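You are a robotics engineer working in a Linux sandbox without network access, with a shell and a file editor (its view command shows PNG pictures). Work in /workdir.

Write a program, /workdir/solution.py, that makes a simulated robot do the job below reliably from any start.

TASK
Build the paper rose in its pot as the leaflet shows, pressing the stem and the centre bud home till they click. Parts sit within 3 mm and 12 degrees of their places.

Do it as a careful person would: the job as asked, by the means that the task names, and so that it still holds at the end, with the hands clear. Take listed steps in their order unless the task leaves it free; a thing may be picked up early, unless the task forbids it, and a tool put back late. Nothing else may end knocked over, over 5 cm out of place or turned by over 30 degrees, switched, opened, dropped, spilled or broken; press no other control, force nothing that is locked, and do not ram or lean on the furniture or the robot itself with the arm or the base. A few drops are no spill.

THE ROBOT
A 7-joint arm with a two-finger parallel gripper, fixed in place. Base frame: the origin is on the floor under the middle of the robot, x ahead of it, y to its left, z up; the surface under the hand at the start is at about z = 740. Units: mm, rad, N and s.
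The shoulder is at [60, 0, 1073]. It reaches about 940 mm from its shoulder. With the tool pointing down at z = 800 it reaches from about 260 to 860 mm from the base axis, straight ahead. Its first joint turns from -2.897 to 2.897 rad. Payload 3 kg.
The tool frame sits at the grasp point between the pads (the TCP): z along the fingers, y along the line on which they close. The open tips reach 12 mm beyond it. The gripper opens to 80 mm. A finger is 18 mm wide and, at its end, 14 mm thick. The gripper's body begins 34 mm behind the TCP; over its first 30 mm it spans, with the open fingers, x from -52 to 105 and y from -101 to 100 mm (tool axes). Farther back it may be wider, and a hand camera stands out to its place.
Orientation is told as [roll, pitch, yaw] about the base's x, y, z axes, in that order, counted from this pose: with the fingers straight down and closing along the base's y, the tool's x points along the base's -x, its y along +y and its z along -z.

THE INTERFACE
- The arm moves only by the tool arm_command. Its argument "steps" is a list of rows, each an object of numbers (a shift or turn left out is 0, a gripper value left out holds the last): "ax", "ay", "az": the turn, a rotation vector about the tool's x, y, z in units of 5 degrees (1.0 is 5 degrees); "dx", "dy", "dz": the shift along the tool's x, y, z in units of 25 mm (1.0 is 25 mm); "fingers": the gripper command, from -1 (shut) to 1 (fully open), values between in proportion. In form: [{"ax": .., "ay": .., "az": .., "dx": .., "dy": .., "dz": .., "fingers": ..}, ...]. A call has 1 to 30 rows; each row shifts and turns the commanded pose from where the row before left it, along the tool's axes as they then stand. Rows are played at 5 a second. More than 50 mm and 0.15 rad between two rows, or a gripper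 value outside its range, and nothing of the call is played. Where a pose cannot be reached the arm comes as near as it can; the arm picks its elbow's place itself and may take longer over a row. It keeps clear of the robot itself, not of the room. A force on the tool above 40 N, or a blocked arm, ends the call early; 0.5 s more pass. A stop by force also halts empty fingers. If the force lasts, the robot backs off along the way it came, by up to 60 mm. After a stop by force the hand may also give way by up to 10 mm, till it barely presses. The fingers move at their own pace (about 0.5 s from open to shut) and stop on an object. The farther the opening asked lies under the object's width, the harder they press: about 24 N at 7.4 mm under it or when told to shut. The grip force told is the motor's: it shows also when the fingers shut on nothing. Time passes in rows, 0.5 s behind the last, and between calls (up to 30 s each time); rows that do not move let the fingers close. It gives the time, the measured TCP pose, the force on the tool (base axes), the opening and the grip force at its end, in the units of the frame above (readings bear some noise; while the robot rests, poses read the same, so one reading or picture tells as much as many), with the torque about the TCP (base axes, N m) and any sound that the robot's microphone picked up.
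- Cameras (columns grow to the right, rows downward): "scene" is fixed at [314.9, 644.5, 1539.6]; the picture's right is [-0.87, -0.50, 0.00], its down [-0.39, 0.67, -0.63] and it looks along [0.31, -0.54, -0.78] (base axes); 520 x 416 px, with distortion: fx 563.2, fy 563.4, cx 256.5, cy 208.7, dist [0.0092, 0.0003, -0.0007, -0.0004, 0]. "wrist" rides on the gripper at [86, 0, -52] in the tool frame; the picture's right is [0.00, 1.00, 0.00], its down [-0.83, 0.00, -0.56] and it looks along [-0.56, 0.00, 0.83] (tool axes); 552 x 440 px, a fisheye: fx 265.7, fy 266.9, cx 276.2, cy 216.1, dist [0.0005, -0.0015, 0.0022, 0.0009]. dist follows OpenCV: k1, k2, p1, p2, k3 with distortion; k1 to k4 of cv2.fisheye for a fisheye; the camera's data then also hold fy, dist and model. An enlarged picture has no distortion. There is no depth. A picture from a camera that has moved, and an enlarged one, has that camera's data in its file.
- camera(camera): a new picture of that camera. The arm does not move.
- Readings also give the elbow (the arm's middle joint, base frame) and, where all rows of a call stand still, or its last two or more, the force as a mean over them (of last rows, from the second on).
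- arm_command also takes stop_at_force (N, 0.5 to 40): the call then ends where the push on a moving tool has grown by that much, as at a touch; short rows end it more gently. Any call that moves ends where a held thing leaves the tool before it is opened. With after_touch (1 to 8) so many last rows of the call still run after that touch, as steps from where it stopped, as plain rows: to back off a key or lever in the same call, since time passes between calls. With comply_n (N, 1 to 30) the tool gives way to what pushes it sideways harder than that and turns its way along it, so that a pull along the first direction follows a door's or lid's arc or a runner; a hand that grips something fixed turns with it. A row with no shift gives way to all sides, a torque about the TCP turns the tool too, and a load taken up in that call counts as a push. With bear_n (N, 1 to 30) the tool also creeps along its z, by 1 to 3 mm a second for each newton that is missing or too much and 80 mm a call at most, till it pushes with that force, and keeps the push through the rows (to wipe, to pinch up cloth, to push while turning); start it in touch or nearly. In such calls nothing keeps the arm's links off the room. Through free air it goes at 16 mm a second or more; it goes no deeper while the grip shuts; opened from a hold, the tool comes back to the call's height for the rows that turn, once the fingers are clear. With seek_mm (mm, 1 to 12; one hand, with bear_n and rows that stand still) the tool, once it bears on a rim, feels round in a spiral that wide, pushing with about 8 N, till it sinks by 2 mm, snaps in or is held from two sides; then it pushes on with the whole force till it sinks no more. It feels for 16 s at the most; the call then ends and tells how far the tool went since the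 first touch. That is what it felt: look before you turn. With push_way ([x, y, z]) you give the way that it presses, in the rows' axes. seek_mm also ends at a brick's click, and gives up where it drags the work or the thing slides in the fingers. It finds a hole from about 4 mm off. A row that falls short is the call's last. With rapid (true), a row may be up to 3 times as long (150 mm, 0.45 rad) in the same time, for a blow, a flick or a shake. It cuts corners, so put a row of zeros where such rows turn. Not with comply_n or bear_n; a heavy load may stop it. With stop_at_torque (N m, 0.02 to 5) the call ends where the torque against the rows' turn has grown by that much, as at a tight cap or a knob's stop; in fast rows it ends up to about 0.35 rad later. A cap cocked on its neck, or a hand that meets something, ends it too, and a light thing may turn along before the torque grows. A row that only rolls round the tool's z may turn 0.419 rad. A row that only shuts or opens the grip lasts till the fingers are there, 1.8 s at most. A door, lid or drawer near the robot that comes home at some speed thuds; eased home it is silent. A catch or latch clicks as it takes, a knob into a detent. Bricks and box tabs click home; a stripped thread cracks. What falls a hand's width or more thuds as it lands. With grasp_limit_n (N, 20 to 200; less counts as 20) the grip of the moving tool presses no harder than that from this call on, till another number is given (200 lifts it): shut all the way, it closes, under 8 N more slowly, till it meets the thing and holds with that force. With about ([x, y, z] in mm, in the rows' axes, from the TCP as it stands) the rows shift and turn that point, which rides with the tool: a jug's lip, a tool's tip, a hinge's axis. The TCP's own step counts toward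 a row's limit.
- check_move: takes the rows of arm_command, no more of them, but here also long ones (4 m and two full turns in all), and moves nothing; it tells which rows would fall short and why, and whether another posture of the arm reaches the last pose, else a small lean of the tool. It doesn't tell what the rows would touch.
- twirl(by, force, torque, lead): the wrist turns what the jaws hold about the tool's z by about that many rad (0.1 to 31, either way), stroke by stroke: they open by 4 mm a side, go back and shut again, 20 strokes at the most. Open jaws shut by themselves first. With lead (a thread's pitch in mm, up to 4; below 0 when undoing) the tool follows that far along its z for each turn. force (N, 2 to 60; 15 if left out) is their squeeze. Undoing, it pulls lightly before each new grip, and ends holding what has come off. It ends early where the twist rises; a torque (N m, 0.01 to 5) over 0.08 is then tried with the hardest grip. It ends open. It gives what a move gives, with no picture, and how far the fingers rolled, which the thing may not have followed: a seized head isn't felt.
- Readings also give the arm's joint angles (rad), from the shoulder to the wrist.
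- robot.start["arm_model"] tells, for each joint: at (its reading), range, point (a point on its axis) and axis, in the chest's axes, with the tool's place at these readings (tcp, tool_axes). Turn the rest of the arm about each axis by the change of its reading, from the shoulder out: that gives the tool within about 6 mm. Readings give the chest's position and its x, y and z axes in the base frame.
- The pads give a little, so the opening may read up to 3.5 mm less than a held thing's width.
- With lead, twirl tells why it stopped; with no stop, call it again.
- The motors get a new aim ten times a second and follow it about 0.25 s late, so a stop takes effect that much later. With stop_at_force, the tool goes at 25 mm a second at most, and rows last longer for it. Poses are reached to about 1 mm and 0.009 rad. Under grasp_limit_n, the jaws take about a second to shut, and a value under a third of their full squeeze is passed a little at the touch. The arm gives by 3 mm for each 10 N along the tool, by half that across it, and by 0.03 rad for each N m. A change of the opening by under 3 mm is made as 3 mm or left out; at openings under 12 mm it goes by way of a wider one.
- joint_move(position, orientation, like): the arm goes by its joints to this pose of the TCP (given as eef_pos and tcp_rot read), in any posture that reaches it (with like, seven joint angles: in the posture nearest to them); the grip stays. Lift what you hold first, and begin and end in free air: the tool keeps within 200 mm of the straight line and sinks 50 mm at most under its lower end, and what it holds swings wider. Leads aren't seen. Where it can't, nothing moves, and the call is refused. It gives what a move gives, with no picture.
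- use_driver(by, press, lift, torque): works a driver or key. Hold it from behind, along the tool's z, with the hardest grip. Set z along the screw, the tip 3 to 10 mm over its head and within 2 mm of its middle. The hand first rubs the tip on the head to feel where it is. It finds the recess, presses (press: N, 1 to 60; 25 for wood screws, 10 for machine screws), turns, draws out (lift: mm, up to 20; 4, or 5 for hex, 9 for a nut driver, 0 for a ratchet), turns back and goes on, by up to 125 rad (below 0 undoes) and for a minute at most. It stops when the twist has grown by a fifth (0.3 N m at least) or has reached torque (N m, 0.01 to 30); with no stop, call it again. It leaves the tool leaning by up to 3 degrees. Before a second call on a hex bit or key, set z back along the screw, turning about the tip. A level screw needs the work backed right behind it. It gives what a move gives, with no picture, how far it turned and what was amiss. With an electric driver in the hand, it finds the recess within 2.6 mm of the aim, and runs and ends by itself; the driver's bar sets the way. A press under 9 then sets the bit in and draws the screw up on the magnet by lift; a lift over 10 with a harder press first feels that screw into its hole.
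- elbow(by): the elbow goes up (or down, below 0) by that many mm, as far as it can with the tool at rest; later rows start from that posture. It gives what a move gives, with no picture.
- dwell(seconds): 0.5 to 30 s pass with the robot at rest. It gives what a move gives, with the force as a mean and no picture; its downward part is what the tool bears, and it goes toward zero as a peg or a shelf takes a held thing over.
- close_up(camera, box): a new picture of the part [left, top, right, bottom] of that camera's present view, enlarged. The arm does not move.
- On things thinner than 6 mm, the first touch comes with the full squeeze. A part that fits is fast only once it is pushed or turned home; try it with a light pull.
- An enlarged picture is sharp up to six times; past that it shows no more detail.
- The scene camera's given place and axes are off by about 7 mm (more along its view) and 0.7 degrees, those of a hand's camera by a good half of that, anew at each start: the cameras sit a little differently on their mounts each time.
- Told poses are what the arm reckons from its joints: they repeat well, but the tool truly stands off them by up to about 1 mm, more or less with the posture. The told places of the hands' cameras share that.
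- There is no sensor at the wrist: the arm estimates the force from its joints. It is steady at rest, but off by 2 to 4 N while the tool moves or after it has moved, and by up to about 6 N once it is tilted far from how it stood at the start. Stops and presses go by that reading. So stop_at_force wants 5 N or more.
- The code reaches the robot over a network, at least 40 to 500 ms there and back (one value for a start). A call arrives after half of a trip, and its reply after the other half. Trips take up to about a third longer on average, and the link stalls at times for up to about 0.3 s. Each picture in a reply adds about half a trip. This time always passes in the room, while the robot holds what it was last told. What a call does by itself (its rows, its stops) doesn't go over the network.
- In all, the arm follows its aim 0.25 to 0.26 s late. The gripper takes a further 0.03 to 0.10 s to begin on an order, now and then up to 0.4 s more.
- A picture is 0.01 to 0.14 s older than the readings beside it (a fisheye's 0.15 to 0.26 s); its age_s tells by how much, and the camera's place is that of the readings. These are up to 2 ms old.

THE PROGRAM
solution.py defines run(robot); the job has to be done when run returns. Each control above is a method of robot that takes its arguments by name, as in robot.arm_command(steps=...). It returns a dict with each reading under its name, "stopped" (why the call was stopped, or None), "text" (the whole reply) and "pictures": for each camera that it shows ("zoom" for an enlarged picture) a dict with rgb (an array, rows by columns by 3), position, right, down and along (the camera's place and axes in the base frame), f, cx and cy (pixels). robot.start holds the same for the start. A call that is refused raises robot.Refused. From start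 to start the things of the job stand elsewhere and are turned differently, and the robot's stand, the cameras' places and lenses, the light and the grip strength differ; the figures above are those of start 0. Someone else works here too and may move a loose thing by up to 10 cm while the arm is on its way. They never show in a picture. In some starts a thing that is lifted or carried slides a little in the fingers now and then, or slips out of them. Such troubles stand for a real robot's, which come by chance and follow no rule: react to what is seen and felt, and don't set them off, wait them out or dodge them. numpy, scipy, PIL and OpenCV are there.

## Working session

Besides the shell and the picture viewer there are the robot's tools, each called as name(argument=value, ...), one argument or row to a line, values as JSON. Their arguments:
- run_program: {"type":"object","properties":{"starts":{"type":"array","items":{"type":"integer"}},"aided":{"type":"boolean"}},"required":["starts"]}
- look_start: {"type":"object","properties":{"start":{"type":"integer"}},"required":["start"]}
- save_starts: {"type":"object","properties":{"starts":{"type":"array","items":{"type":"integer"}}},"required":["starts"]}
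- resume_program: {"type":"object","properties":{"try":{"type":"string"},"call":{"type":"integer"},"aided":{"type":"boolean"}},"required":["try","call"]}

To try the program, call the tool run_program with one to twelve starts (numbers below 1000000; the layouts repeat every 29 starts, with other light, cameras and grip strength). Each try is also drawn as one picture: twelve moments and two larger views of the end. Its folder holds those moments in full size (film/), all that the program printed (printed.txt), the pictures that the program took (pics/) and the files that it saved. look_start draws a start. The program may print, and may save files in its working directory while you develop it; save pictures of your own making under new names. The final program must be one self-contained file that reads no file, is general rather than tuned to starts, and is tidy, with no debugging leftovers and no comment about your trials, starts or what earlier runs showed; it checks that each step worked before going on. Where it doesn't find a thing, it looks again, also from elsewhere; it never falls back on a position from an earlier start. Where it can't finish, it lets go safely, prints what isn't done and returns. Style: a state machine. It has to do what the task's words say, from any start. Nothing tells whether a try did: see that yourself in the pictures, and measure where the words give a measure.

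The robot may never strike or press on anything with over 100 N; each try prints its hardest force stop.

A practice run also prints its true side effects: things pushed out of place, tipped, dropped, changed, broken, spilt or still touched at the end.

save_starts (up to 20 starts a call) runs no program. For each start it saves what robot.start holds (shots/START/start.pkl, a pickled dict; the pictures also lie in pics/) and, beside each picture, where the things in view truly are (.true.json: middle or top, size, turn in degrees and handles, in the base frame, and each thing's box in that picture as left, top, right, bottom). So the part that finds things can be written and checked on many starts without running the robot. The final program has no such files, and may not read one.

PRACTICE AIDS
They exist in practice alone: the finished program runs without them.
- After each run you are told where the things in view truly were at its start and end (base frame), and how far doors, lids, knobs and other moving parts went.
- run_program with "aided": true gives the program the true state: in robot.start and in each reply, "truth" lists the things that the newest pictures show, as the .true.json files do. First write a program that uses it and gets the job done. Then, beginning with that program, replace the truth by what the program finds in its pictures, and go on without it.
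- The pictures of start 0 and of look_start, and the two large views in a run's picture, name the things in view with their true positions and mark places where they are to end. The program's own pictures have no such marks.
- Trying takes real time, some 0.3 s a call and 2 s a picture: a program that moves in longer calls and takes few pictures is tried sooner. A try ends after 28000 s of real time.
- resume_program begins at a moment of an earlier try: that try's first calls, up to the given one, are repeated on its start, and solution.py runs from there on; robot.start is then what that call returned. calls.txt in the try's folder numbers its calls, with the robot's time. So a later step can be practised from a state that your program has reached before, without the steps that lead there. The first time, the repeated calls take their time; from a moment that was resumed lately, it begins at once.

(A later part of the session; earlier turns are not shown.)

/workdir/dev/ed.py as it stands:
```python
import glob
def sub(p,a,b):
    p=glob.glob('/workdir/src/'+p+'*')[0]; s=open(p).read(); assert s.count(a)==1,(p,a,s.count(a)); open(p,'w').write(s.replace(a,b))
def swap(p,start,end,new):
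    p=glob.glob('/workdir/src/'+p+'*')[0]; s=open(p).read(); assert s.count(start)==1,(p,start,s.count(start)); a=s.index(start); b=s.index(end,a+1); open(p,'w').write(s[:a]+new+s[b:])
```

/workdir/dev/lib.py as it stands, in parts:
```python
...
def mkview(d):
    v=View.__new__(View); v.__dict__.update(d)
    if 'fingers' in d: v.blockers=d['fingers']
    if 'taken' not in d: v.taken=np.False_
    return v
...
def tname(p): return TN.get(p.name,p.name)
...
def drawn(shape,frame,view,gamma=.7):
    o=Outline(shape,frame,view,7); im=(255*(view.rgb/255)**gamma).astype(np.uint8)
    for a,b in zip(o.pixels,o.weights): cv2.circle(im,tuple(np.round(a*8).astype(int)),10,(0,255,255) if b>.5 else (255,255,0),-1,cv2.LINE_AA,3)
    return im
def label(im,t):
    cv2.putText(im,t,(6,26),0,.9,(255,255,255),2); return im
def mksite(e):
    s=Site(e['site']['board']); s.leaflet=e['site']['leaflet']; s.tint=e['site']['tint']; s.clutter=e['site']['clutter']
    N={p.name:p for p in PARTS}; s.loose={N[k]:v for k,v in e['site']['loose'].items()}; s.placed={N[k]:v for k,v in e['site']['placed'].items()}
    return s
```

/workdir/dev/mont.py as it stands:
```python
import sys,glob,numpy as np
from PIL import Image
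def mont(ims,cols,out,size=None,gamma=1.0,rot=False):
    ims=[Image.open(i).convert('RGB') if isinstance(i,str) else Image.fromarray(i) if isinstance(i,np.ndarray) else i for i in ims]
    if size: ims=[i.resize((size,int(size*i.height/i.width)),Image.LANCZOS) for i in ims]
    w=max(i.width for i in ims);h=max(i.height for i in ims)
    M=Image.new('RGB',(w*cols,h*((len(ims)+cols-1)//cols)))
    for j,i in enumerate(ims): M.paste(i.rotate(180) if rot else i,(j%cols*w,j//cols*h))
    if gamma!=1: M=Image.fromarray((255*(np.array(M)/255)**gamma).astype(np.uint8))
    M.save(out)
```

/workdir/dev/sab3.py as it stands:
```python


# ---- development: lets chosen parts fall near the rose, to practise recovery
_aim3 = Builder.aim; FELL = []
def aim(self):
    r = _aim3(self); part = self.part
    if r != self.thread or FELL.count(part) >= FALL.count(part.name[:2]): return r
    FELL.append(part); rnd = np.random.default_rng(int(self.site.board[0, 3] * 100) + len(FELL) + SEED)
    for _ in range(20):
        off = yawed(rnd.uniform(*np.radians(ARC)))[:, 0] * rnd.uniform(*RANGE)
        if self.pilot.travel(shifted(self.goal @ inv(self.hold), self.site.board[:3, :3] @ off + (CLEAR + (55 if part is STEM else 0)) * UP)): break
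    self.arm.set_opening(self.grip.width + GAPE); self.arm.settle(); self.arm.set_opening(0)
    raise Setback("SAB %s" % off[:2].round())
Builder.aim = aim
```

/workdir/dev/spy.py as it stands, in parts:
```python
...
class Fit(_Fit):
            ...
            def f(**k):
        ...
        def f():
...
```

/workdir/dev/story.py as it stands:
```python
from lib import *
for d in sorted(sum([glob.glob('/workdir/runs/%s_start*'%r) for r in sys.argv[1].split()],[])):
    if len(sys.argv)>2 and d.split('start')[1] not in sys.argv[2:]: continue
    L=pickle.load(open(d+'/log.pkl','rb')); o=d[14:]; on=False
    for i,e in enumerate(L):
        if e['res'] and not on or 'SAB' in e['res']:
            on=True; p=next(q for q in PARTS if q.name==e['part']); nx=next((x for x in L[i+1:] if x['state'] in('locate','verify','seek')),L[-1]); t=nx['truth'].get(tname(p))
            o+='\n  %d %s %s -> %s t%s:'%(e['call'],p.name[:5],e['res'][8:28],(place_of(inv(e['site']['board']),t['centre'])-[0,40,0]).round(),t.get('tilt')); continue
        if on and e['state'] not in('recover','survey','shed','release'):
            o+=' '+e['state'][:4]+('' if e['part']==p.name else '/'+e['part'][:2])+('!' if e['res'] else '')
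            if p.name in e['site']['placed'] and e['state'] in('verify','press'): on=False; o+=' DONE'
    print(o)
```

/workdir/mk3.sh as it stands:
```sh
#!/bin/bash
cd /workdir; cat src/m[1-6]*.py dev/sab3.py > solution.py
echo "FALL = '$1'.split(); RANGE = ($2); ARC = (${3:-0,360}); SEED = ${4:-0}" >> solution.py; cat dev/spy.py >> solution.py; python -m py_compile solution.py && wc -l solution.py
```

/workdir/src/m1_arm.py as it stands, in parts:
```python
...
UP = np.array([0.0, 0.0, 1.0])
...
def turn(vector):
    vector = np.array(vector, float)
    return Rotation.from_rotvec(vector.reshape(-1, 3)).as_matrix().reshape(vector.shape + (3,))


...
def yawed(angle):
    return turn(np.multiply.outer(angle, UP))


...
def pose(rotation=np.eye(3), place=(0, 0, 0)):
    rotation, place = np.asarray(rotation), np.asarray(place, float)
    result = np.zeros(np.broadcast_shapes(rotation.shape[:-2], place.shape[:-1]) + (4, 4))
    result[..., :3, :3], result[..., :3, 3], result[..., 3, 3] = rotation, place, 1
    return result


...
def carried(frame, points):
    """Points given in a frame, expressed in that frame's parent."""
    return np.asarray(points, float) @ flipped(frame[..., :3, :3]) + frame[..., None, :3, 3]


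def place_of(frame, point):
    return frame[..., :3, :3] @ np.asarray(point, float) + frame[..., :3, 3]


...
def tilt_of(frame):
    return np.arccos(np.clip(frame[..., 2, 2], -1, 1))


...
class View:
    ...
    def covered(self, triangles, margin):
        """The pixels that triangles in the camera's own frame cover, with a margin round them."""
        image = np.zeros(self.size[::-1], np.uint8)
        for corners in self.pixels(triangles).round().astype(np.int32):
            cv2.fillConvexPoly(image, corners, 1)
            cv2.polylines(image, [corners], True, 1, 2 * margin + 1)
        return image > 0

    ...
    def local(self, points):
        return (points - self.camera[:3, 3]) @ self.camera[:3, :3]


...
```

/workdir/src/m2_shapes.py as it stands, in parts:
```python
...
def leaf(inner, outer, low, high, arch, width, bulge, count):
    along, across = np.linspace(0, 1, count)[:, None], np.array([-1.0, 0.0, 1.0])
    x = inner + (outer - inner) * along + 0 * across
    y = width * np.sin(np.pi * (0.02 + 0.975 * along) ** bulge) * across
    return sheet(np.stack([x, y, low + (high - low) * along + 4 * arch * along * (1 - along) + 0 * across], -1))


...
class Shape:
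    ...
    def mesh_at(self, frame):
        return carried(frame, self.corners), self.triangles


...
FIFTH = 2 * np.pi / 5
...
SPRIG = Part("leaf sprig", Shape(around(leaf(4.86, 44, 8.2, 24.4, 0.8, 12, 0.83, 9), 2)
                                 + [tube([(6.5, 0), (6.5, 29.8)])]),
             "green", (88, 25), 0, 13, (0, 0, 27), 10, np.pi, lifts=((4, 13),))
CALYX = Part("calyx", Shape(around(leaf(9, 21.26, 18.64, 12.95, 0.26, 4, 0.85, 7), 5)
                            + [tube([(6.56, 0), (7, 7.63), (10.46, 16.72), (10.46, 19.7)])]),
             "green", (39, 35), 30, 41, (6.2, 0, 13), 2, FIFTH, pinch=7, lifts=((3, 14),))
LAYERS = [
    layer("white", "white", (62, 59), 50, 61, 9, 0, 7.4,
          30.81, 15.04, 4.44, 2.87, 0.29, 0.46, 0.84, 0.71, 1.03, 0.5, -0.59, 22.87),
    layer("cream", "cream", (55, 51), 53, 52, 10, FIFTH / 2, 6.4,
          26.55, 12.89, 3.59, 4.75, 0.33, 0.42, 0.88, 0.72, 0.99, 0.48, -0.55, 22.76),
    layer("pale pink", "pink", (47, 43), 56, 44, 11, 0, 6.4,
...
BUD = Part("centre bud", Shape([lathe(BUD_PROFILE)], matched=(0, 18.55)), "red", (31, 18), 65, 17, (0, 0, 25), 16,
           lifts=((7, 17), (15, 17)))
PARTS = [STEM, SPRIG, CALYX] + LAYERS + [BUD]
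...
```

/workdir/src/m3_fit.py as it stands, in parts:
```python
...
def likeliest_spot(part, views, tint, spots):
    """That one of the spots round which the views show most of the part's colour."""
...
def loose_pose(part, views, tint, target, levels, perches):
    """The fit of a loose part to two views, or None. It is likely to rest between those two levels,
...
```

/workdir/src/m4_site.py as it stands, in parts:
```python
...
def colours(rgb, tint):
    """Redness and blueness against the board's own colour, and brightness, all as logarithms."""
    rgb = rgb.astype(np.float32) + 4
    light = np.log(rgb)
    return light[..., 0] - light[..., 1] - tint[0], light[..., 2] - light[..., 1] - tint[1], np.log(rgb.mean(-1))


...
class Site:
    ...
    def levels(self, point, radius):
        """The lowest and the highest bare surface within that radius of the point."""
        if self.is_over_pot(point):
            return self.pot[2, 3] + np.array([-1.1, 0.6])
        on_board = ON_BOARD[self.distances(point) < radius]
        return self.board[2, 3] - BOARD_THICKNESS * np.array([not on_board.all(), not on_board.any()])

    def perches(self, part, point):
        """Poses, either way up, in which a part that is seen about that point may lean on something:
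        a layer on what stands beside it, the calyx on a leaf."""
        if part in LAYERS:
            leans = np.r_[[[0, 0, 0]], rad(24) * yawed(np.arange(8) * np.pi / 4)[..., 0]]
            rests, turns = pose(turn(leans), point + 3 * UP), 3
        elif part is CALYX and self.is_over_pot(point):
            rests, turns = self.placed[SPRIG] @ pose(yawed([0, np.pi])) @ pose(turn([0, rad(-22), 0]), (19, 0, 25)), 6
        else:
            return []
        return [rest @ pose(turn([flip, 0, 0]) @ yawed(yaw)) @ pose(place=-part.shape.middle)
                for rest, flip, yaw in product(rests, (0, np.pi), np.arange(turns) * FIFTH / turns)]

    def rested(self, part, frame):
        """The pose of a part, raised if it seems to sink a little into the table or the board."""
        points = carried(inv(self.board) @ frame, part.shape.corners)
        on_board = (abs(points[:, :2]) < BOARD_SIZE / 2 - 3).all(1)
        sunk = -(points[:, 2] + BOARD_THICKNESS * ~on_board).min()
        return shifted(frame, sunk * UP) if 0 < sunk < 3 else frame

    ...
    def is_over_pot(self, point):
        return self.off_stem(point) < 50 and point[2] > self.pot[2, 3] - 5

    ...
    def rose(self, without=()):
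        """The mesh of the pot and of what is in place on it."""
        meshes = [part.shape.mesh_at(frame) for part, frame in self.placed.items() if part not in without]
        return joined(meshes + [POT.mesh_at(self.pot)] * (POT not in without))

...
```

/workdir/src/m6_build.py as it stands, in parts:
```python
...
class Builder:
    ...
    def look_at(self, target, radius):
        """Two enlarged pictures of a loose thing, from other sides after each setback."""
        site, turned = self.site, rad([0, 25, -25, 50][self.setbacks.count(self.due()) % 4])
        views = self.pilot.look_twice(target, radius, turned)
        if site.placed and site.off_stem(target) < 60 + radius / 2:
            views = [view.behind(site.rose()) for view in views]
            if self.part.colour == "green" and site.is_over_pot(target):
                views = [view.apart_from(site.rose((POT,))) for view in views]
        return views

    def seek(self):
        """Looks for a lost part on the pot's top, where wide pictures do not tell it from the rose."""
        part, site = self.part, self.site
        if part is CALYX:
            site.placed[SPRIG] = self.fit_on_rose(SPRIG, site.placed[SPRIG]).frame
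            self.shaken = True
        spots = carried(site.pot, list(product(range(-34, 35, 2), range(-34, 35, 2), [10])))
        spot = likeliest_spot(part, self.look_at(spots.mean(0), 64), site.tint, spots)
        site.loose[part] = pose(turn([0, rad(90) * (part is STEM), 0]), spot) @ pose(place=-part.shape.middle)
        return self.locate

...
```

run_program(
  starts=[1,4,6,8],
  aided=true,
)

```text
start 1: the program ran to its end; ended at 2559 s after 1801 calls; force stops 0; side effects: none; picture: runs/047_start1/film.png
truly, at the start (base frame, mm): leaf sprig middle [422.0, 695.0, 764.0], turned -98.0 degrees; green calyx middle [301.0, 607.0, 759.0], turned -150.0 degrees; white petal layer middle [716.0, 387.0, 760.0], turned -120.0 degrees; cream petal layer middle [349.0, 438.0, 751.0], turned -119.0 degrees; pale pink petal layer middle [629.0, 365.0, 760.0], turned -153.0 degrees; deep pink petal layer middle [611.0, 229.0, 760.0], turned 173.0 degrees; red petal layer middle [451.0, 241.0, 751.0], turned -75.0 degrees; rose stem middle [525.0, 588.0, 798.0], turned -45.0 degrees; centre bud middle [521.0, 394.0, 764.0], turned -45.0 degrees
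truly, at the end (base frame, mm): leaf sprig middle [578.0, 493.0, 814.0], turned 135.0 degrees; green calyx middle [577.0, 491.0, 839.0], turned -123.0 degrees; white petal layer middle [580.0, 494.0, 863.0], turned 100.0 degrees; cream petal layer middle [598.0, 506.0, 876.0], turned 25.0 degrees; pale pink petal layer middle [629.0, 365.0, 760.0], turned -153.0 degrees; deep pink petal layer middle [611.0, 229.0, 760.0], turned 172.0 degrees; red petal layer middle [451.0, 241.0, 751.0], turned -75.0 degrees; centre bud middle [521.0, 394.0, 764.0], turned -45.0 degrees; plaster-filled flower pot middle [578.0, 493.0, 774.0], turned -45.0 degrees; rose leaflet middle [744.0, 655.0, 873.0], turned -49.0 degrees; rose project board middle [549.0, 465.0, 754.0], turned -45.0 degrees
white: SAB [-5. -9.]; cream: SAB [ 6. 21.]; cream: it is not where it was expected; cream: it is not where it was expected; cream: no viewpoint is in reach; cream: it is not to be seen in its place; cream: it is not where it was expected; cream: no viewpoint is in reach; cream: it is not to be seen in its place; cream: it is not where it was expected; cream: it is not where it was expected; cream: it is not to be seen in its place; cream: it is not where it was expected; cream: it is not where it was expected; cream: it is not to be seen in its place; cream: it is not where it was expected; cream: it is not where it was expected; cream: it is not to be seen in its place; cream: it is not where it was expected; cream: it is not where it was expected; cream: it is not to be seen in its place; cream: it is not where it was expected; Not done: cream, pale pink, deep pink, red, cent

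start 4: the program ran to its end; ended at 6034 s after 4539 calls; force stops 0; side effects: none; picture: runs/047_start4/film.png
truly, at the start (base frame, mm): leaf sprig middle [668.0, 312.0, 764.0], turned 89.0 degrees; green calyx middle [494.0, 162.0, 759.0], turned 63.0 degrees; white petal layer middle [730.0, -236.0, 760.0], turned -13.0 degrees; cream petal layer middle [500.0, 275.0, 760.0], turned 112.0 degrees; pale pink petal layer middle [495.0, 47.0, 760.0], turned -166.0 degrees; deep pink petal layer middle [370.0, -90.0, 751.0], turned -171.0 degrees; red petal layer middle [554.0, -241.0, 760.0], turned -52.0 degrees; rose stem middle [687.0, 145.0, 798.0], turned -90.0 degrees; centre bud middle [578.0, 69.0, 757.0], turned 112.0 degrees; plaster-filled flower pot middle [657.0, 40.0, 774.0], turned -90.0 degrees; rose project board middle [617.0, 40.0, 754.0], turned -90.0 degrees
truly, at the end (base frame, mm): leaf sprig middle [658.0, 40.0, 814.0], turned -90.0 degrees; green calyx middle [655.0, 40.0, 839.0], turned 174.0 degrees; white petal layer middle [658.0, 40.0, 860.0], turned -159.0 degrees; cream petal layer middle [658.0, 40.0, 863.0], turned -17.0 degrees; pale pink petal layer middle [658.0, 40.0, 866.0], turned 55.0 degrees; deep pink petal layer middle [658.0, 39.0, 869.0], turned 128.0 degrees; red petal layer middle [659.0, 38.0, 873.0], turned -167.0 degrees; rose stem middle [658.0, 40.0, 824.0], turned -19.0 degrees; centre bud middle [662.0, 38.0, 887.0], turned -173.0 degrees; plaster-filled flower pot middle [658.0, 40.0, 774.0], turned -91.0 degrees; rose project board middle [617.0, 40.0, 754.0], turned -90.0 degrees; rose leaflet middle [890.0, 100.0, 873.0], turned -85.0 degrees
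white: SAB [18. 17.]; white: it is not where it was expected; white: it is not where it was expected; white: it does not go on; white: it does not go on; white: it does not go on; white: it does not go on; cream: SAB [3. 2.]; cream: it is not where it was expected; cream: it is not where it was expected; cream: no viewpoint is in reach; cream: it is not to be seen in its place; cream: it is not where it was expected; cream: no viewpoint is in reach; cream: it is not to be seen in its place; cream: it is not where it was expected; cream: no viewpoint is in reach; cream: it is not to be seen in its place; cream: it is not where it was expected; cream: no viewpoint is in reach; cream: it is not to be seen in its place; cream: it is not where it was expected; pale pink: SAB [ 18. -17.]; deep pink: SAB [-22.   2.]; red: SAB [ 2. -5.]; red: it is not where it was expected; red: it is not where it was expected; red: it is not where it was expected; centre bud: SAB [5. 3.]; centre bud: it is not where it was expected; centre bud: it is not where it was expected; centre bud: it is not where it was expected; centre bud: it has not clicked home; centre bud: it is not where it was expected; centre bud: it is not where it was expected; centre bud: it has not clicked home; centre bud: it is not where it was expected; centre bud: it is not where it was expected; centre bud: it has not clicked home; centre bud: it is not where it was expected; centre bud: it is not where it was expected; centre bud: it has not clicked home; centre bud: it is not where it was expected; centre bud: it is not where it was expected; centre bud: it has not clicked home; centre bud: it is not where it was expected; centre bud: no viewpoint is in reach; centre bud: it has not clicked home; Not done: centre bud

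start 6: the program ran to its end; ended at 2345 s after 1691 calls; force stops 0; side effects: none; picture: runs/047_start6/film.png
truly, at the start (base frame, mm): leaf sprig middle [667.0, 378.0, 764.0], turned 28.0 degrees; green calyx middle [563.0, 220.0, 759.0], turned -35.0 degrees; white petal layer middle [580.0, -200.0, 760.0], turned 100.0 degrees; cream petal layer middle [570.0, 349.0, 760.0], turned -135.0 degrees; pale pink petal layer middle [688.0, 207.0, 760.0], turned -63.0 degrees; deep pink petal layer middle [663.0, -52.0, 760.0], turned 49.0 degrees; red petal layer middle [555.0, -94.0, 760.0], turned -134.0 degrees; rose stem middle [737.0, 195.0, 798.0], turned -90.0 degrees; centre bud middle [597.0, 158.0, 757.0], turned -118.0 degrees
truly, at the end (base frame, mm): leaf sprig middle [707.0, 90.0, 814.0], turned -90.0 degrees; green calyx middle [708.0, 91.0, 839.0], turned 47.0 degrees; white petal layer middle [709.0, 89.0, 863.0], turned -19.0 degrees; cream petal layer middle [729.0, 83.0, 877.0], turned 86.0 degrees; pale pink petal layer middle [688.0, 207.0, 760.0], turned -63.0 degrees; deep pink petal layer middle [663.0, -52.0, 760.0], turned 49.0 degrees; red petal layer middle [555.0, -94.0, 760.0], turned -134.0 degrees; centre bud middle [599.0, 157.0, 757.0], turned -33.0 degrees; plaster-filled flower pot middle [707.0, 90.0, 774.0], turned -90.0 degrees; rose project board middle [667.0, 90.0, 754.0], turned -90.0 degrees; rose leaflet middle [939.0, 140.0, 873.0], turned -96.0 degrees
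white: SAB [  6. -23.]; cream: SAB [-7.  8.]; cream: it is not where it was expected; cream: it is not where it was expected; cream: no viewpoint is in reach; cream: it is not to be seen in its place; cream: it is not where it was expected; cream: no viewpoint is in reach; cream: it is not to be seen in its place; cream: it is not where it was expected; cream: no viewpoint is in reach; cream: it is not to be seen in its place; cream: it is not where it was expected; cream: no viewpoint is in reach; cream: it is not to be seen in its place; cream: it is not where it was expected; cream: it is not where it was expected; cream: it is not to be seen in its place; cream: it is not where it was expected; cream: no viewpoint is in reach; cream: it is not to be seen in its place; cream: it is not where it was expected; Not done: cream, pale pink, deep pink, red, cent

start 8: the program ran to its end; ended at 2376 s after 1747 calls; force stops 0; side effects: none; picture: runs/047_start8/film.png
truly, at the start (base frame, mm): leaf sprig middle [425.0, 760.0, 764.0], turned -39.0 degrees; green calyx middle [399.0, 327.0, 750.0], turned 125.0 degrees; white petal layer middle [702.0, 381.0, 760.0], turned 64.0 degrees; cream petal layer middle [332.0, 682.0, 760.0], turned 138.0 degrees; pale pink petal layer middle [569.0, 433.0, 760.0], turned -179.0 degrees; deep pink petal layer middle [525.0, 343.0, 760.0], turned -62.0 degrees; red petal layer middle [430.0, 384.0, 752.0], turned 164.0 degrees; rose stem middle [454.0, 659.0, 798.0], turned -45.0 degrees; centre bud middle [481.0, 464.0, 757.0], turned 51.0 degrees; rose project board middle [479.0, 535.0, 754.0], turned -45.0 degrees; plaster-filled flower pot middle [507.0, 564.0, 774.0], turned -45.0 degrees
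truly, at the end (base frame, mm): leaf sprig middle [507.0, 564.0, 814.0], turned -44.0 degrees; green calyx middle [504.0, 564.0, 839.0], turned 173.0 degrees; white petal layer middle [510.0, 564.0, 863.0], turned 26.0 degrees; cream petal layer middle [528.0, 565.0, 877.0], turned 35.0 degrees; pale pink petal layer middle [569.0, 433.0, 760.0], turned -179.0 degrees; deep pink petal layer middle [525.0, 343.0, 760.0], turned -62.0 degrees; red petal layer middle [430.0, 384.0, 752.0], turned 164.0 degrees; rose stem middle [507.0, 564.0, 824.0], turned 24.0 degrees; centre bud middle [482.0, 463.0, 757.0], turned -34.0 degrees; plaster-filled flower pot middle [507.0, 564.0, 774.0], turned -45.0 degrees; rose project board middle [479.0, 535.0, 754.0], turned -45.0 degrees; rose leaflet middle [726.0, 692.0, 873.0], turned -41.0 degrees
white: SAB [20.  6.]; white: it is not where it was expected; cream: it has moved; cream: SAB [ 5. 11.]; cream: it is not where it was expected; cream: it is not where it was expected; cream: it is not to be seen in its place; cream: it is not where it was expected; cream: no viewpoint is in reach; cream: it is not to be seen in its place; cream: it is not where it was expected; cream: it is not where it was expected; cream: it is not to be seen in its place; cream: it is not where it was expected; cream: no viewpoint is in reach; cream: it is not to be seen in its place; cream: it is not where it was expected; cream: it is not where it was expected; cream: it is not to be seen in its place; cream: it is not where it was expected; cream: it is not where it was expected; cream: it is not to be seen in its place; cream: it is not where it was expected; Not done: cream, pale pink, deep pink, red, cent
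```

```bash
cd /workdir/dev; python story.py 047 | cut -c1-230; cat > x1.py <<'E'
from lib import *
ims=[]
for n,part,k in ((1,'cream',0),(6,'cream',0),(4,'red',0),(4,'centre',0),(4,'cream',0),(4,'white',0)):
    L=pickle.load(open('/workdir/runs/047_start%d/log.pkl'%n,'rb'))
    i=[i for i,e in enumerate(L) if 'SAB' in e['res'] and e['part'].startswith(part)][0]
    j=next(j for j in range(i,len(L)) if L[j]['state']=='seek'); e=L[j+1]; p=next(q for q in PARTS if q.name==e['part']); f=e['fits'][0]
    for v in f['views']: ims.append(label(drawn(p.shape,f['frame'],mkview(v)),'%s:%d q%.2f'%(n,e['call'],f['q'])))
mont(ims,4,'/tmp/m.png',size=360)
E
python x1.py
```

```text
047_start1
  288 white SAB [-5. -9.] -> [-41. -65.  11.] t180: loca veri/le veri/ca loca reac gras insp aim put_ loca reac gras insp aim thre veri DONE
  480 cream SAB [ 6. 21.] -> [  6.  25. 127.] t13: loca! seek loca! find cali loca! veri! seek loca! find cali loca! veri! seek loca! find cali loca! veri! seek loca! find cali seek loca! veri! seek loca! find cali seek loca! veri
047_start4
  270 white SAB [18. 17.] -> [28. 26. 68.] t37: loca! seek loca reac gras insp put_ seek loca! find cali loca veri/le veri/ca loca reac gras insp aim thre veri reac gras insp aim thre veri reac gras insp aim thre veri reac gras in
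  1423 cream SAB [3. 2.] -> [  4.   6. 131.] t33: loca! seek loca! find cali loca! veri! seek loca! find cali loca! veri! seek loca! find cali loca! veri! seek loca! find cali loca! veri! seek loca! find cali loca veri/wh twis/wh 
  2479 pale  SAB [ 18. -17.] -> [ 59. -57.  11.] t180: loca veri/wh veri/cr loca reac gras insp aim put_ loca reac gras insp aim thre veri DONE
  2655 deep  SAB [-22.   2.] -> [-72. -44.  11.] t0: loca veri/wh veri/cr veri/pa loca reac gras insp aim thre veri DONE
  2800 red p SAB [ 2. -5.] -> [  1.  -1. 123.] t0: loca! seek loca! find cali loca! veri DONE
  3173 centr SAB [5. 3.] -> [  6.   1. 140.] t1: loca! seek loca! find cali loca! veri revi pres! seek loca! find cali loca! veri revi pres! seek loca! find cali loca! veri revi pres! seek loca! find cali loca! veri revi pres! see
047_start6
  263 white SAB [  6. -23.] -> [  10. -102.   11.] t180: loca veri/le veri/ca loca reac gras insp aim put_ loca reac gras insp aim thre veri DONE
  437 cream SAB [-7.  8.] -> [-11.  12. 130.] t20: loca! seek loca! find cali loca! veri! seek loca! find cali loca! veri! seek loca! find cali loca! veri! seek loca! find cali loca! veri! seek loca! find cali loca! veri! seek loc
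047_start8
  262 white SAB [20.  6.] -> [58. 27. 23.] t55: loca! seek loca veri/le nudg/le veri/le veri/ca seek loca reac gras insp aim thre veri DONE
  454 cream it has moved -> [-168.   17.   11.] t0: loca reac gras insp
  503 cream SAB [ 5. 11.] -> [  8.  17. 128.] t19: loca! find cali loca! veri! seek loca! find cali loca! veri! seek loca! find cali loca! veri! seek loca! find cali loca! veri! seek loca! find cali loca! veri! seek loca! find calTraceback (most recent call last):
  File "/workdir/dev/x1.py", line 6, in <module>
    j=next(j for j in range(i,len(L)) if L[j]['state']=='seek'); e=L[j+1]; p=next(q for q in PARTS if q.name==e['part']); f=e['fits'][0]
                                                                                                                            ~~~~~~~~~^^^
IndexError: list index out of range
```

View /tmp/m.png

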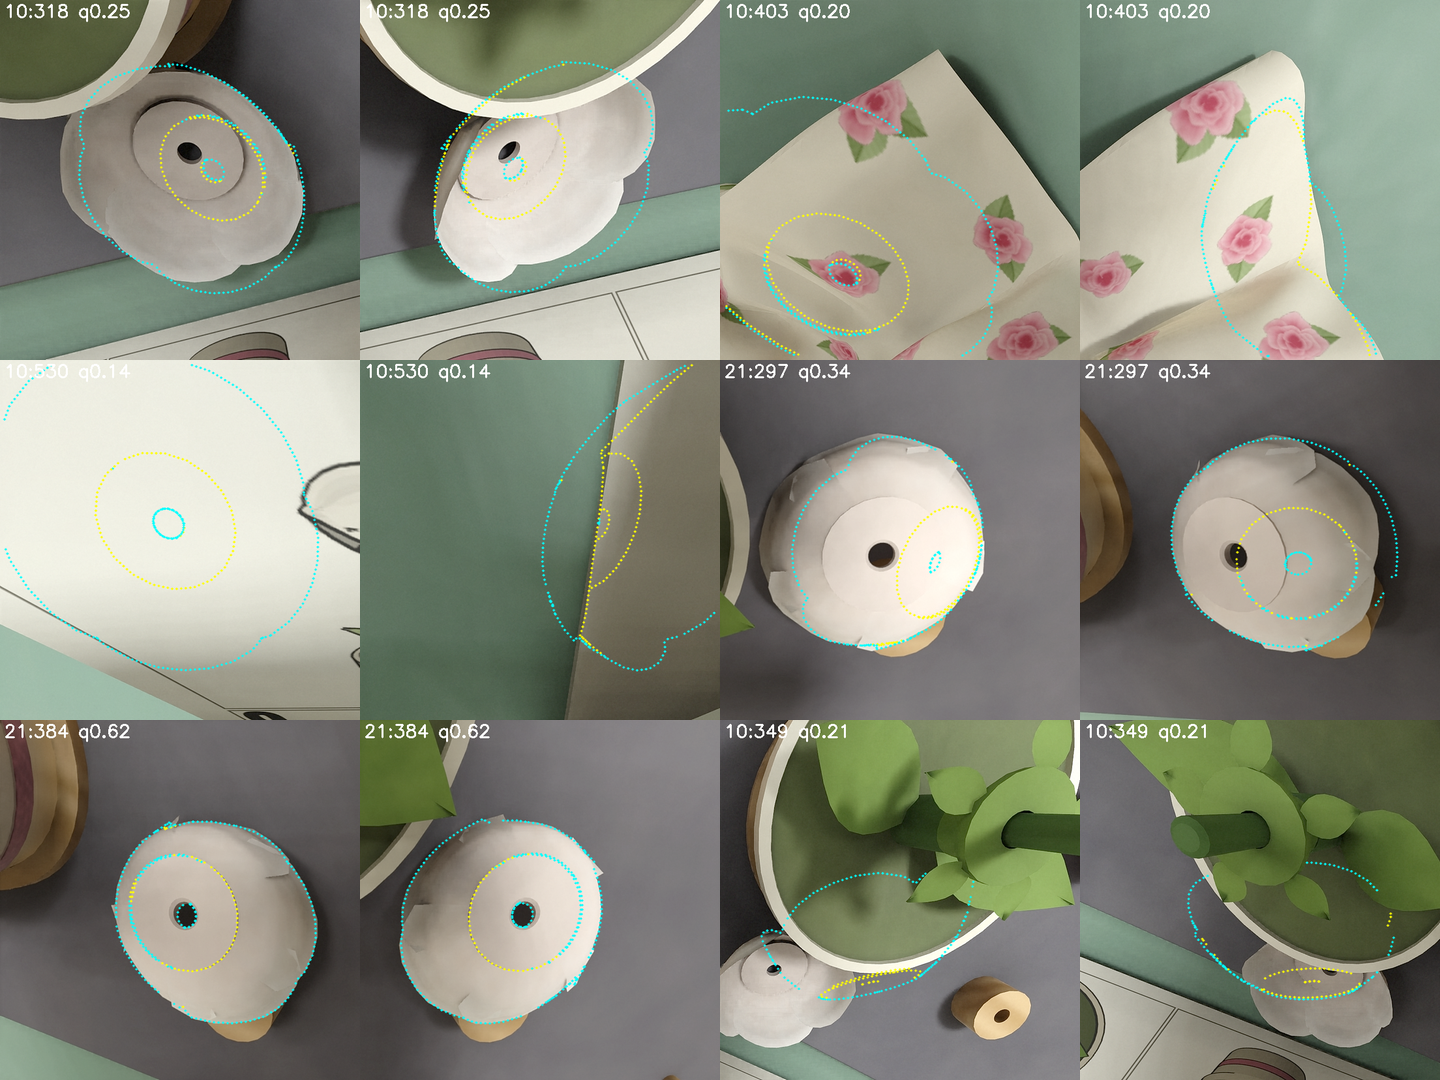

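```bash
cd /workdir/dev; cat > x1.py <<'E'
from lib import *
ims=[]
for n,c in ((1,480),(6,437),(4,1423),(4,3173),(8,503),(4,500)):
    L=pickle.load(open('/workdir/runs/047_start%d/log.pkl'%n,'rb'))
    e=next(e for e in L if e['call']>c and e['state'] in('verify','review') and e['fits'] and (c!=500 or e['part'][0]=='w')); f=max(e['fits'],key=lambda f:f['q']); p=next(q for q in PARTS if q.name==f['shape'])
    for v in f['views']: ims.append(label(drawn(p.shape,f['frame'],mkview(v)),'%s:%d q%.2f'%(n,e['call'],f['q'])))
mont(ims,4,'/tmp/m.png',size=360)
L=pickle.load(open('/workdir/runs/047_start4/log.pkl','rb'))
for e in L:
    if 400<e['call']<1420 and e['state'] in ('verify','thread'): print(e['call'],e['state'],e['part'][:5],e['res'][8:],[(e['truth'][n]['centre'],e['truth'][n].get('tilt')) for n in ('green calyx','white petal layer','leaf sprig')])
E
python x1.py
```

```text
435 verify leaf   [([655.0, 35.0, 841.0], 4), ([544.0, 214.0, 760.0], 0), ([657.0, 37.0, 816.0], 4)]
443 verify calyx  [([655.0, 35.0, 841.0], 4), ([544.0, 214.0, 760.0], 0), ([657.0, 37.0, 816.0], 4)]
488 thread white  [([655.0, 35.0, 841.0], 3), ([658.0, 34.0, 863.0], 1), ([657.0, 37.0, 816.0], 4)]
507 verify white  [([655.0, 35.0, 841.0], 4), ([657.0, 34.0, 862.0], 4), ([657.0, 37.0, 816.0], 4)]
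541 thread white  [([655.0, 35.0, 841.0], 3), ([657.0, 35.0, 863.0], 2), ([657.0, 37.0, 816.0], 4)]
560 verify white  [([655.0, 35.0, 841.0], 4), ([657.0, 34.0, 862.0], 4), ([657.0, 37.0, 816.0], 4)]
598 thread white  [([655.0, 35.0, 841.0], 4), ([657.0, 34.0, 863.0], 0), ([657.0, 37.0, 816.0], 4)]
612 verify white  [([655.0, 35.0, 841.0], 4), ([657.0, 34.0, 862.0], 4), ([657.0, 37.0, 816.0], 4)]
644 thread white  [([655.0, 35.0, 841.0], 3), ([657.0, 34.0, 863.0], 1), ([657.0, 37.0, 816.0], 4)]
658 verify white  [([655.0, 35.0, 841.0], 4), ([657.0, 34.0, 862.0], 4), ([657.0, 37.0, 816.0], 4)]
695 thread white it does not go on [([655.0, 35.0, 841.0], 4), ([658.0, 37.0, 912.0], 2), ([657.0, 37.0, 816.0], 4)]
862 thread white it does not go on [([655.0, 35.0, 841.0], 4), ([658.0, 37.0, 912.0], 3), ([657.0, 37.0, 816.0], 4)]
1019 thread white it does not go on [([655.0, 34.0, 841.0], 4), ([658.0, 37.0, 911.0], 1), ([657.0, 37.0, 816.0], 4)]
1217 thread white it does not go on [([655.0, 40.0, 839.0], 0), ([658.0, 37.0, 912.0], 1), ([657.0, 41.0, 814.0], 0)]
1374 thread white  [([655.0, 40.0, 839.0], 0), ([657.0, 40.0, 863.0], 1), ([657.0, 41.0, 814.0], 0)]
1392 verify white  [([655.0, 40.0, 839.0], 0), ([657.0, 41.0, 860.0], 0), ([657.0, 41.0, 814.0], 0)]
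```

View /tmp/m.png

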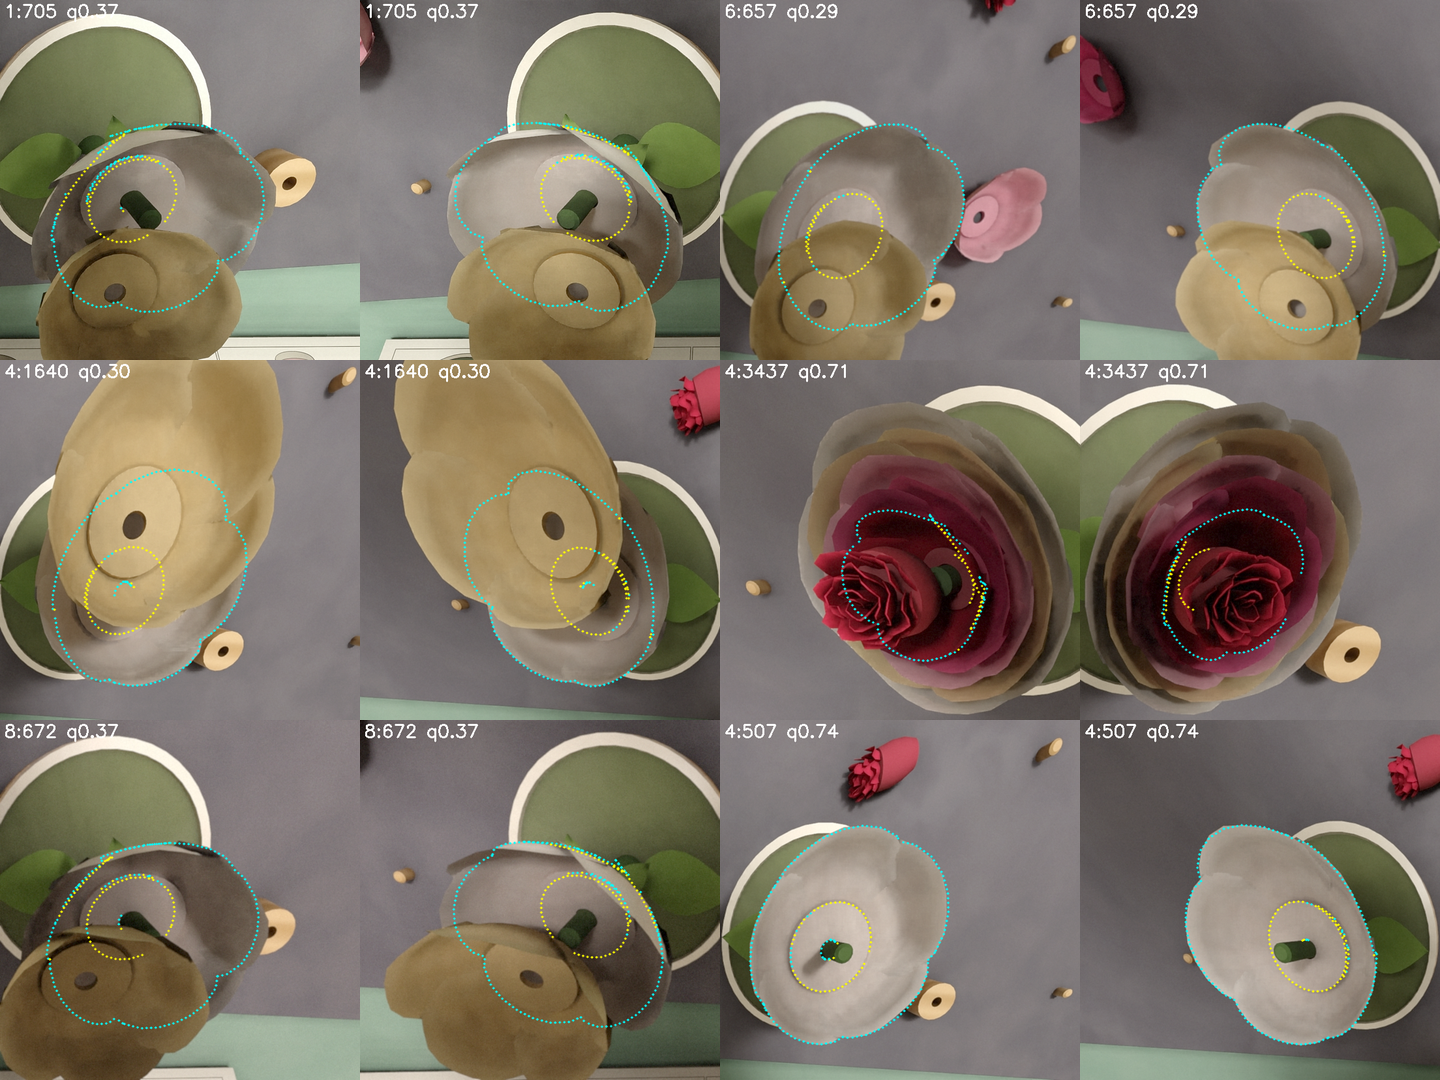

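```bash
cd /workdir/dev; cat > x1.py <<'E'
from lib import *
H={}
for d in sorted(glob.glob('/workdir/runs/04[01]*_start*'))[::2]:
    L=pickle.load(open(d+'/log.pkl','rb'))
    for e in L:
        if e['state'] in('locate',) and e['fits'] and e['part'][:2] in('pa','de','re','ce') and e['fits'][0]['q']>.6:
            p=next(q for q in PARTS if q.name==e['part']); f=e['fits'][0]; v=mkview(f['views'][0])
            m=v.covered(v.local(p.shape.mesh_at(f['frame'])[0])[p.shape.triangles],0); m=ndimage.binary_erosion(m,iterations=4)
            r,b,l=colours(cv2.GaussianBlur(v.rgb,(0,0),2),e['site']['tint']); H.setdefault(p.name,[]).append(np.c_[r[m],b[m]][::20])
for k,v in H.items():
    a=np.concatenate(v); print(k,'red',np.percentile(a[:,0],[1,5,50,95,99]).round(2),'b-.26r',np.percentile(a[:,1]-.26*a[:,0],[1,5,50,95,99]).round(2),'worst 5/95 by view',np.min([np.percentile(x[:,0],5) for x in v]).round(2),np.max([np.percentile(x[:,0],95) for x in v]).round(2),np.min([np.percentile(x[:,1]-.26*x[:,0],5) for x in v]).round(2),np.max([np.percentile(x[:,1]-.26*x[:,0],95) for x in v]).round(2))
E
python x1.py
```

```text
Traceback (most recent call last):
  File "/workdir/dev/x1.py", line 4, in <module>
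    L=pickle.load(open(d+'/log.pkl','rb'))
                  ~~~~^^^^^^^^^^^^^^^^^^^
FileNotFoundError: [Errno 2] No such file or directory: '/workdir/runs/041_start101/log.pkl'
```

```bash
cd /workdir/dev; sed -i "s#04\[01\]\*_start\*'))\[::2\]#0[34][09]_start*'))#" x1.py; python x1.py
```

```text
centre bud red [0.81 1.14 1.43 2.04 2.13] b-.26r [-0.39 -0.33 -0.19 -0.03  0.03] worst 5/95 by view 0.9 2.12 -0.4 0.04
pale pink petal layer red [0.31 0.38 0.57 0.77 0.89] b-.26r [-0.24 -0.2  -0.13 -0.07 -0.04] worst 5/95 by view 0.24 0.92 -0.26 -0.03
deep pink petal layer red [1.03 1.14 1.47 1.76 1.86] b-.26r [-0.2  -0.1   0.07  0.19  0.24] worst 5/95 by view 1.03 1.89 -0.22 0.25
red petal layer red [0.69 0.92 1.7  2.05 2.13] b-.26r [-0.46 -0.4  -0.24 -0.07  0.04] worst 5/95 by view 0.58 2.14 -0.44 0.06
```

```bash
cd /workdir/dev; cat > x1.py <<'E'
from ed import *
swap('m4','    def perches(self','    def rested','''    def perches(self, part, point):
        """Poses, either way up, in which a part that is seen about that point may lean on something:
        a layer on anything, the bud in the rose, the calyx on a leaf."""
        if part in LAYERS or (part is BUD and self.is_over_pot(point)):
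            leans = np.kron(rad([[25], [55], [85]] if part is BUD else [[24]]), yawed(np.arange(8) * np.pi / 4)[..., 0])
            rests, turns = pose(turn(np.r_[[[0, 0, 0]], leans]), point + 3 * UP), 1 if part is BUD else 3
        elif part is CALYX and self.is_over_pot(point):
            rests, turns = self.placed[SPRIG] @ pose(yawed([0, np.pi])) @ pose(turn([0, rad(-22), 0]), (19, 0, 25)), 6
        else:
            return []
        return [rest @ pose(turn([flip, 0, 0]) @ yawed(yaw)) @ pose(place=-part.shape.middle)
                for rest, flip, yaw in product(rests, (0, np.pi), np.arange(turns) * FIFTH / turns)]

''')
sub('m6','''            if self.part.colour == "green" and site.is_over_pot(target):
''','''            low = site.is_over_pot(target) and target[2] < site.pot[2, 3] + 40
            if low and (self.part.colour == "green" or LAYERS[0] in site.placed):
''')
sub('m6','''        """Looks for a lost part on the pot's top, where wide pictures do not tell it from the rose."""
''','''        """Looks for a lost part on the petals and on the pot's top in turn, where wide pictures do not tell it."""
''')
sub('m6','''        spots = carried(site.pot, list(product(range(-34, 35, 2), range(-34, 35, 2), [10])))
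''','''        misses = sum(other is part and site.is_over_pot(place) for other, place in self.not_found)
        height = part.seat + 24 if LAYERS[0] in site.placed and misses % 2 == 0 else 10
        spots = carried(site.pot, list(product(range(-34, 35, 2), range(-34, 35, 2), [height])))
''')
E
python x1.py; cat > t_rose.py <<'E'
from lib import *
ims=[]
for n,c in ((1,480),(6,437),(4,1423),(4,3173),(8,503)):
    L=pickle.load(open('/workdir/runs/047_start%d/log.pkl'%n,'rb'))
    i=next(i for i,e in enumerate(L) if e['call']>c and e['state'] in('verify','review') and e['fits']); e=L[i]; p=next(q for q in PARTS if q.name==e['part']); site=mksite(e)
    views=[mkview(v) for v in e['fits'][0]['views']]
    spots=carried(site.pot,list(product(range(-34,35,2),range(-34,35,2),[p.seat+24]))); target=likeliest_spot(p,views,site.tint,spots); t=e['truth'][tname(p)]
    t0=time.time(); f=loose_pose(p,views,site.tint,target,site.levels(target,p.shape.radius),site.perches(p,target))
    print(n,p.name,(target-t['centre']).round(),'q %.2f'%f.quality,(place_of(f.frame,p.shape.middle)-t['centre']).round(),'tilt %.0f'%np.degrees(tilt_of(f.frame)),t.get('tilt'),'%.0fs'%(time.time()-t0))
E
OMP_NUM_THREADS=1 python t_rose.py
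```

```text
1 cream petal layer [-4. -2.  0.] q 0.79 [-0.  0.  1.] tilt 5 5 36s
6 cream petal layer [-6.  0. -3.] q 0.75 [-0.  1. -0.] tilt 3 3 51s
4 cream petal layer [-2. -0. -2.] q 0.80 [ 0. -0. -0.] tilt 7 7 8s
4 centre bud [-5.  4. -1.] q 0.55 [-6.  5.  4.] tilt 32 1 23s
8 cream petal layer [ 1.  3. -1.] q 0.73 [-0.  1. -0.] tilt 10 10 4s
```

```bash
cd /workdir; ./mk3.sh "cr pa de re ce" "4,14" "0,360" 6
```

```text
2244 solution.py
```

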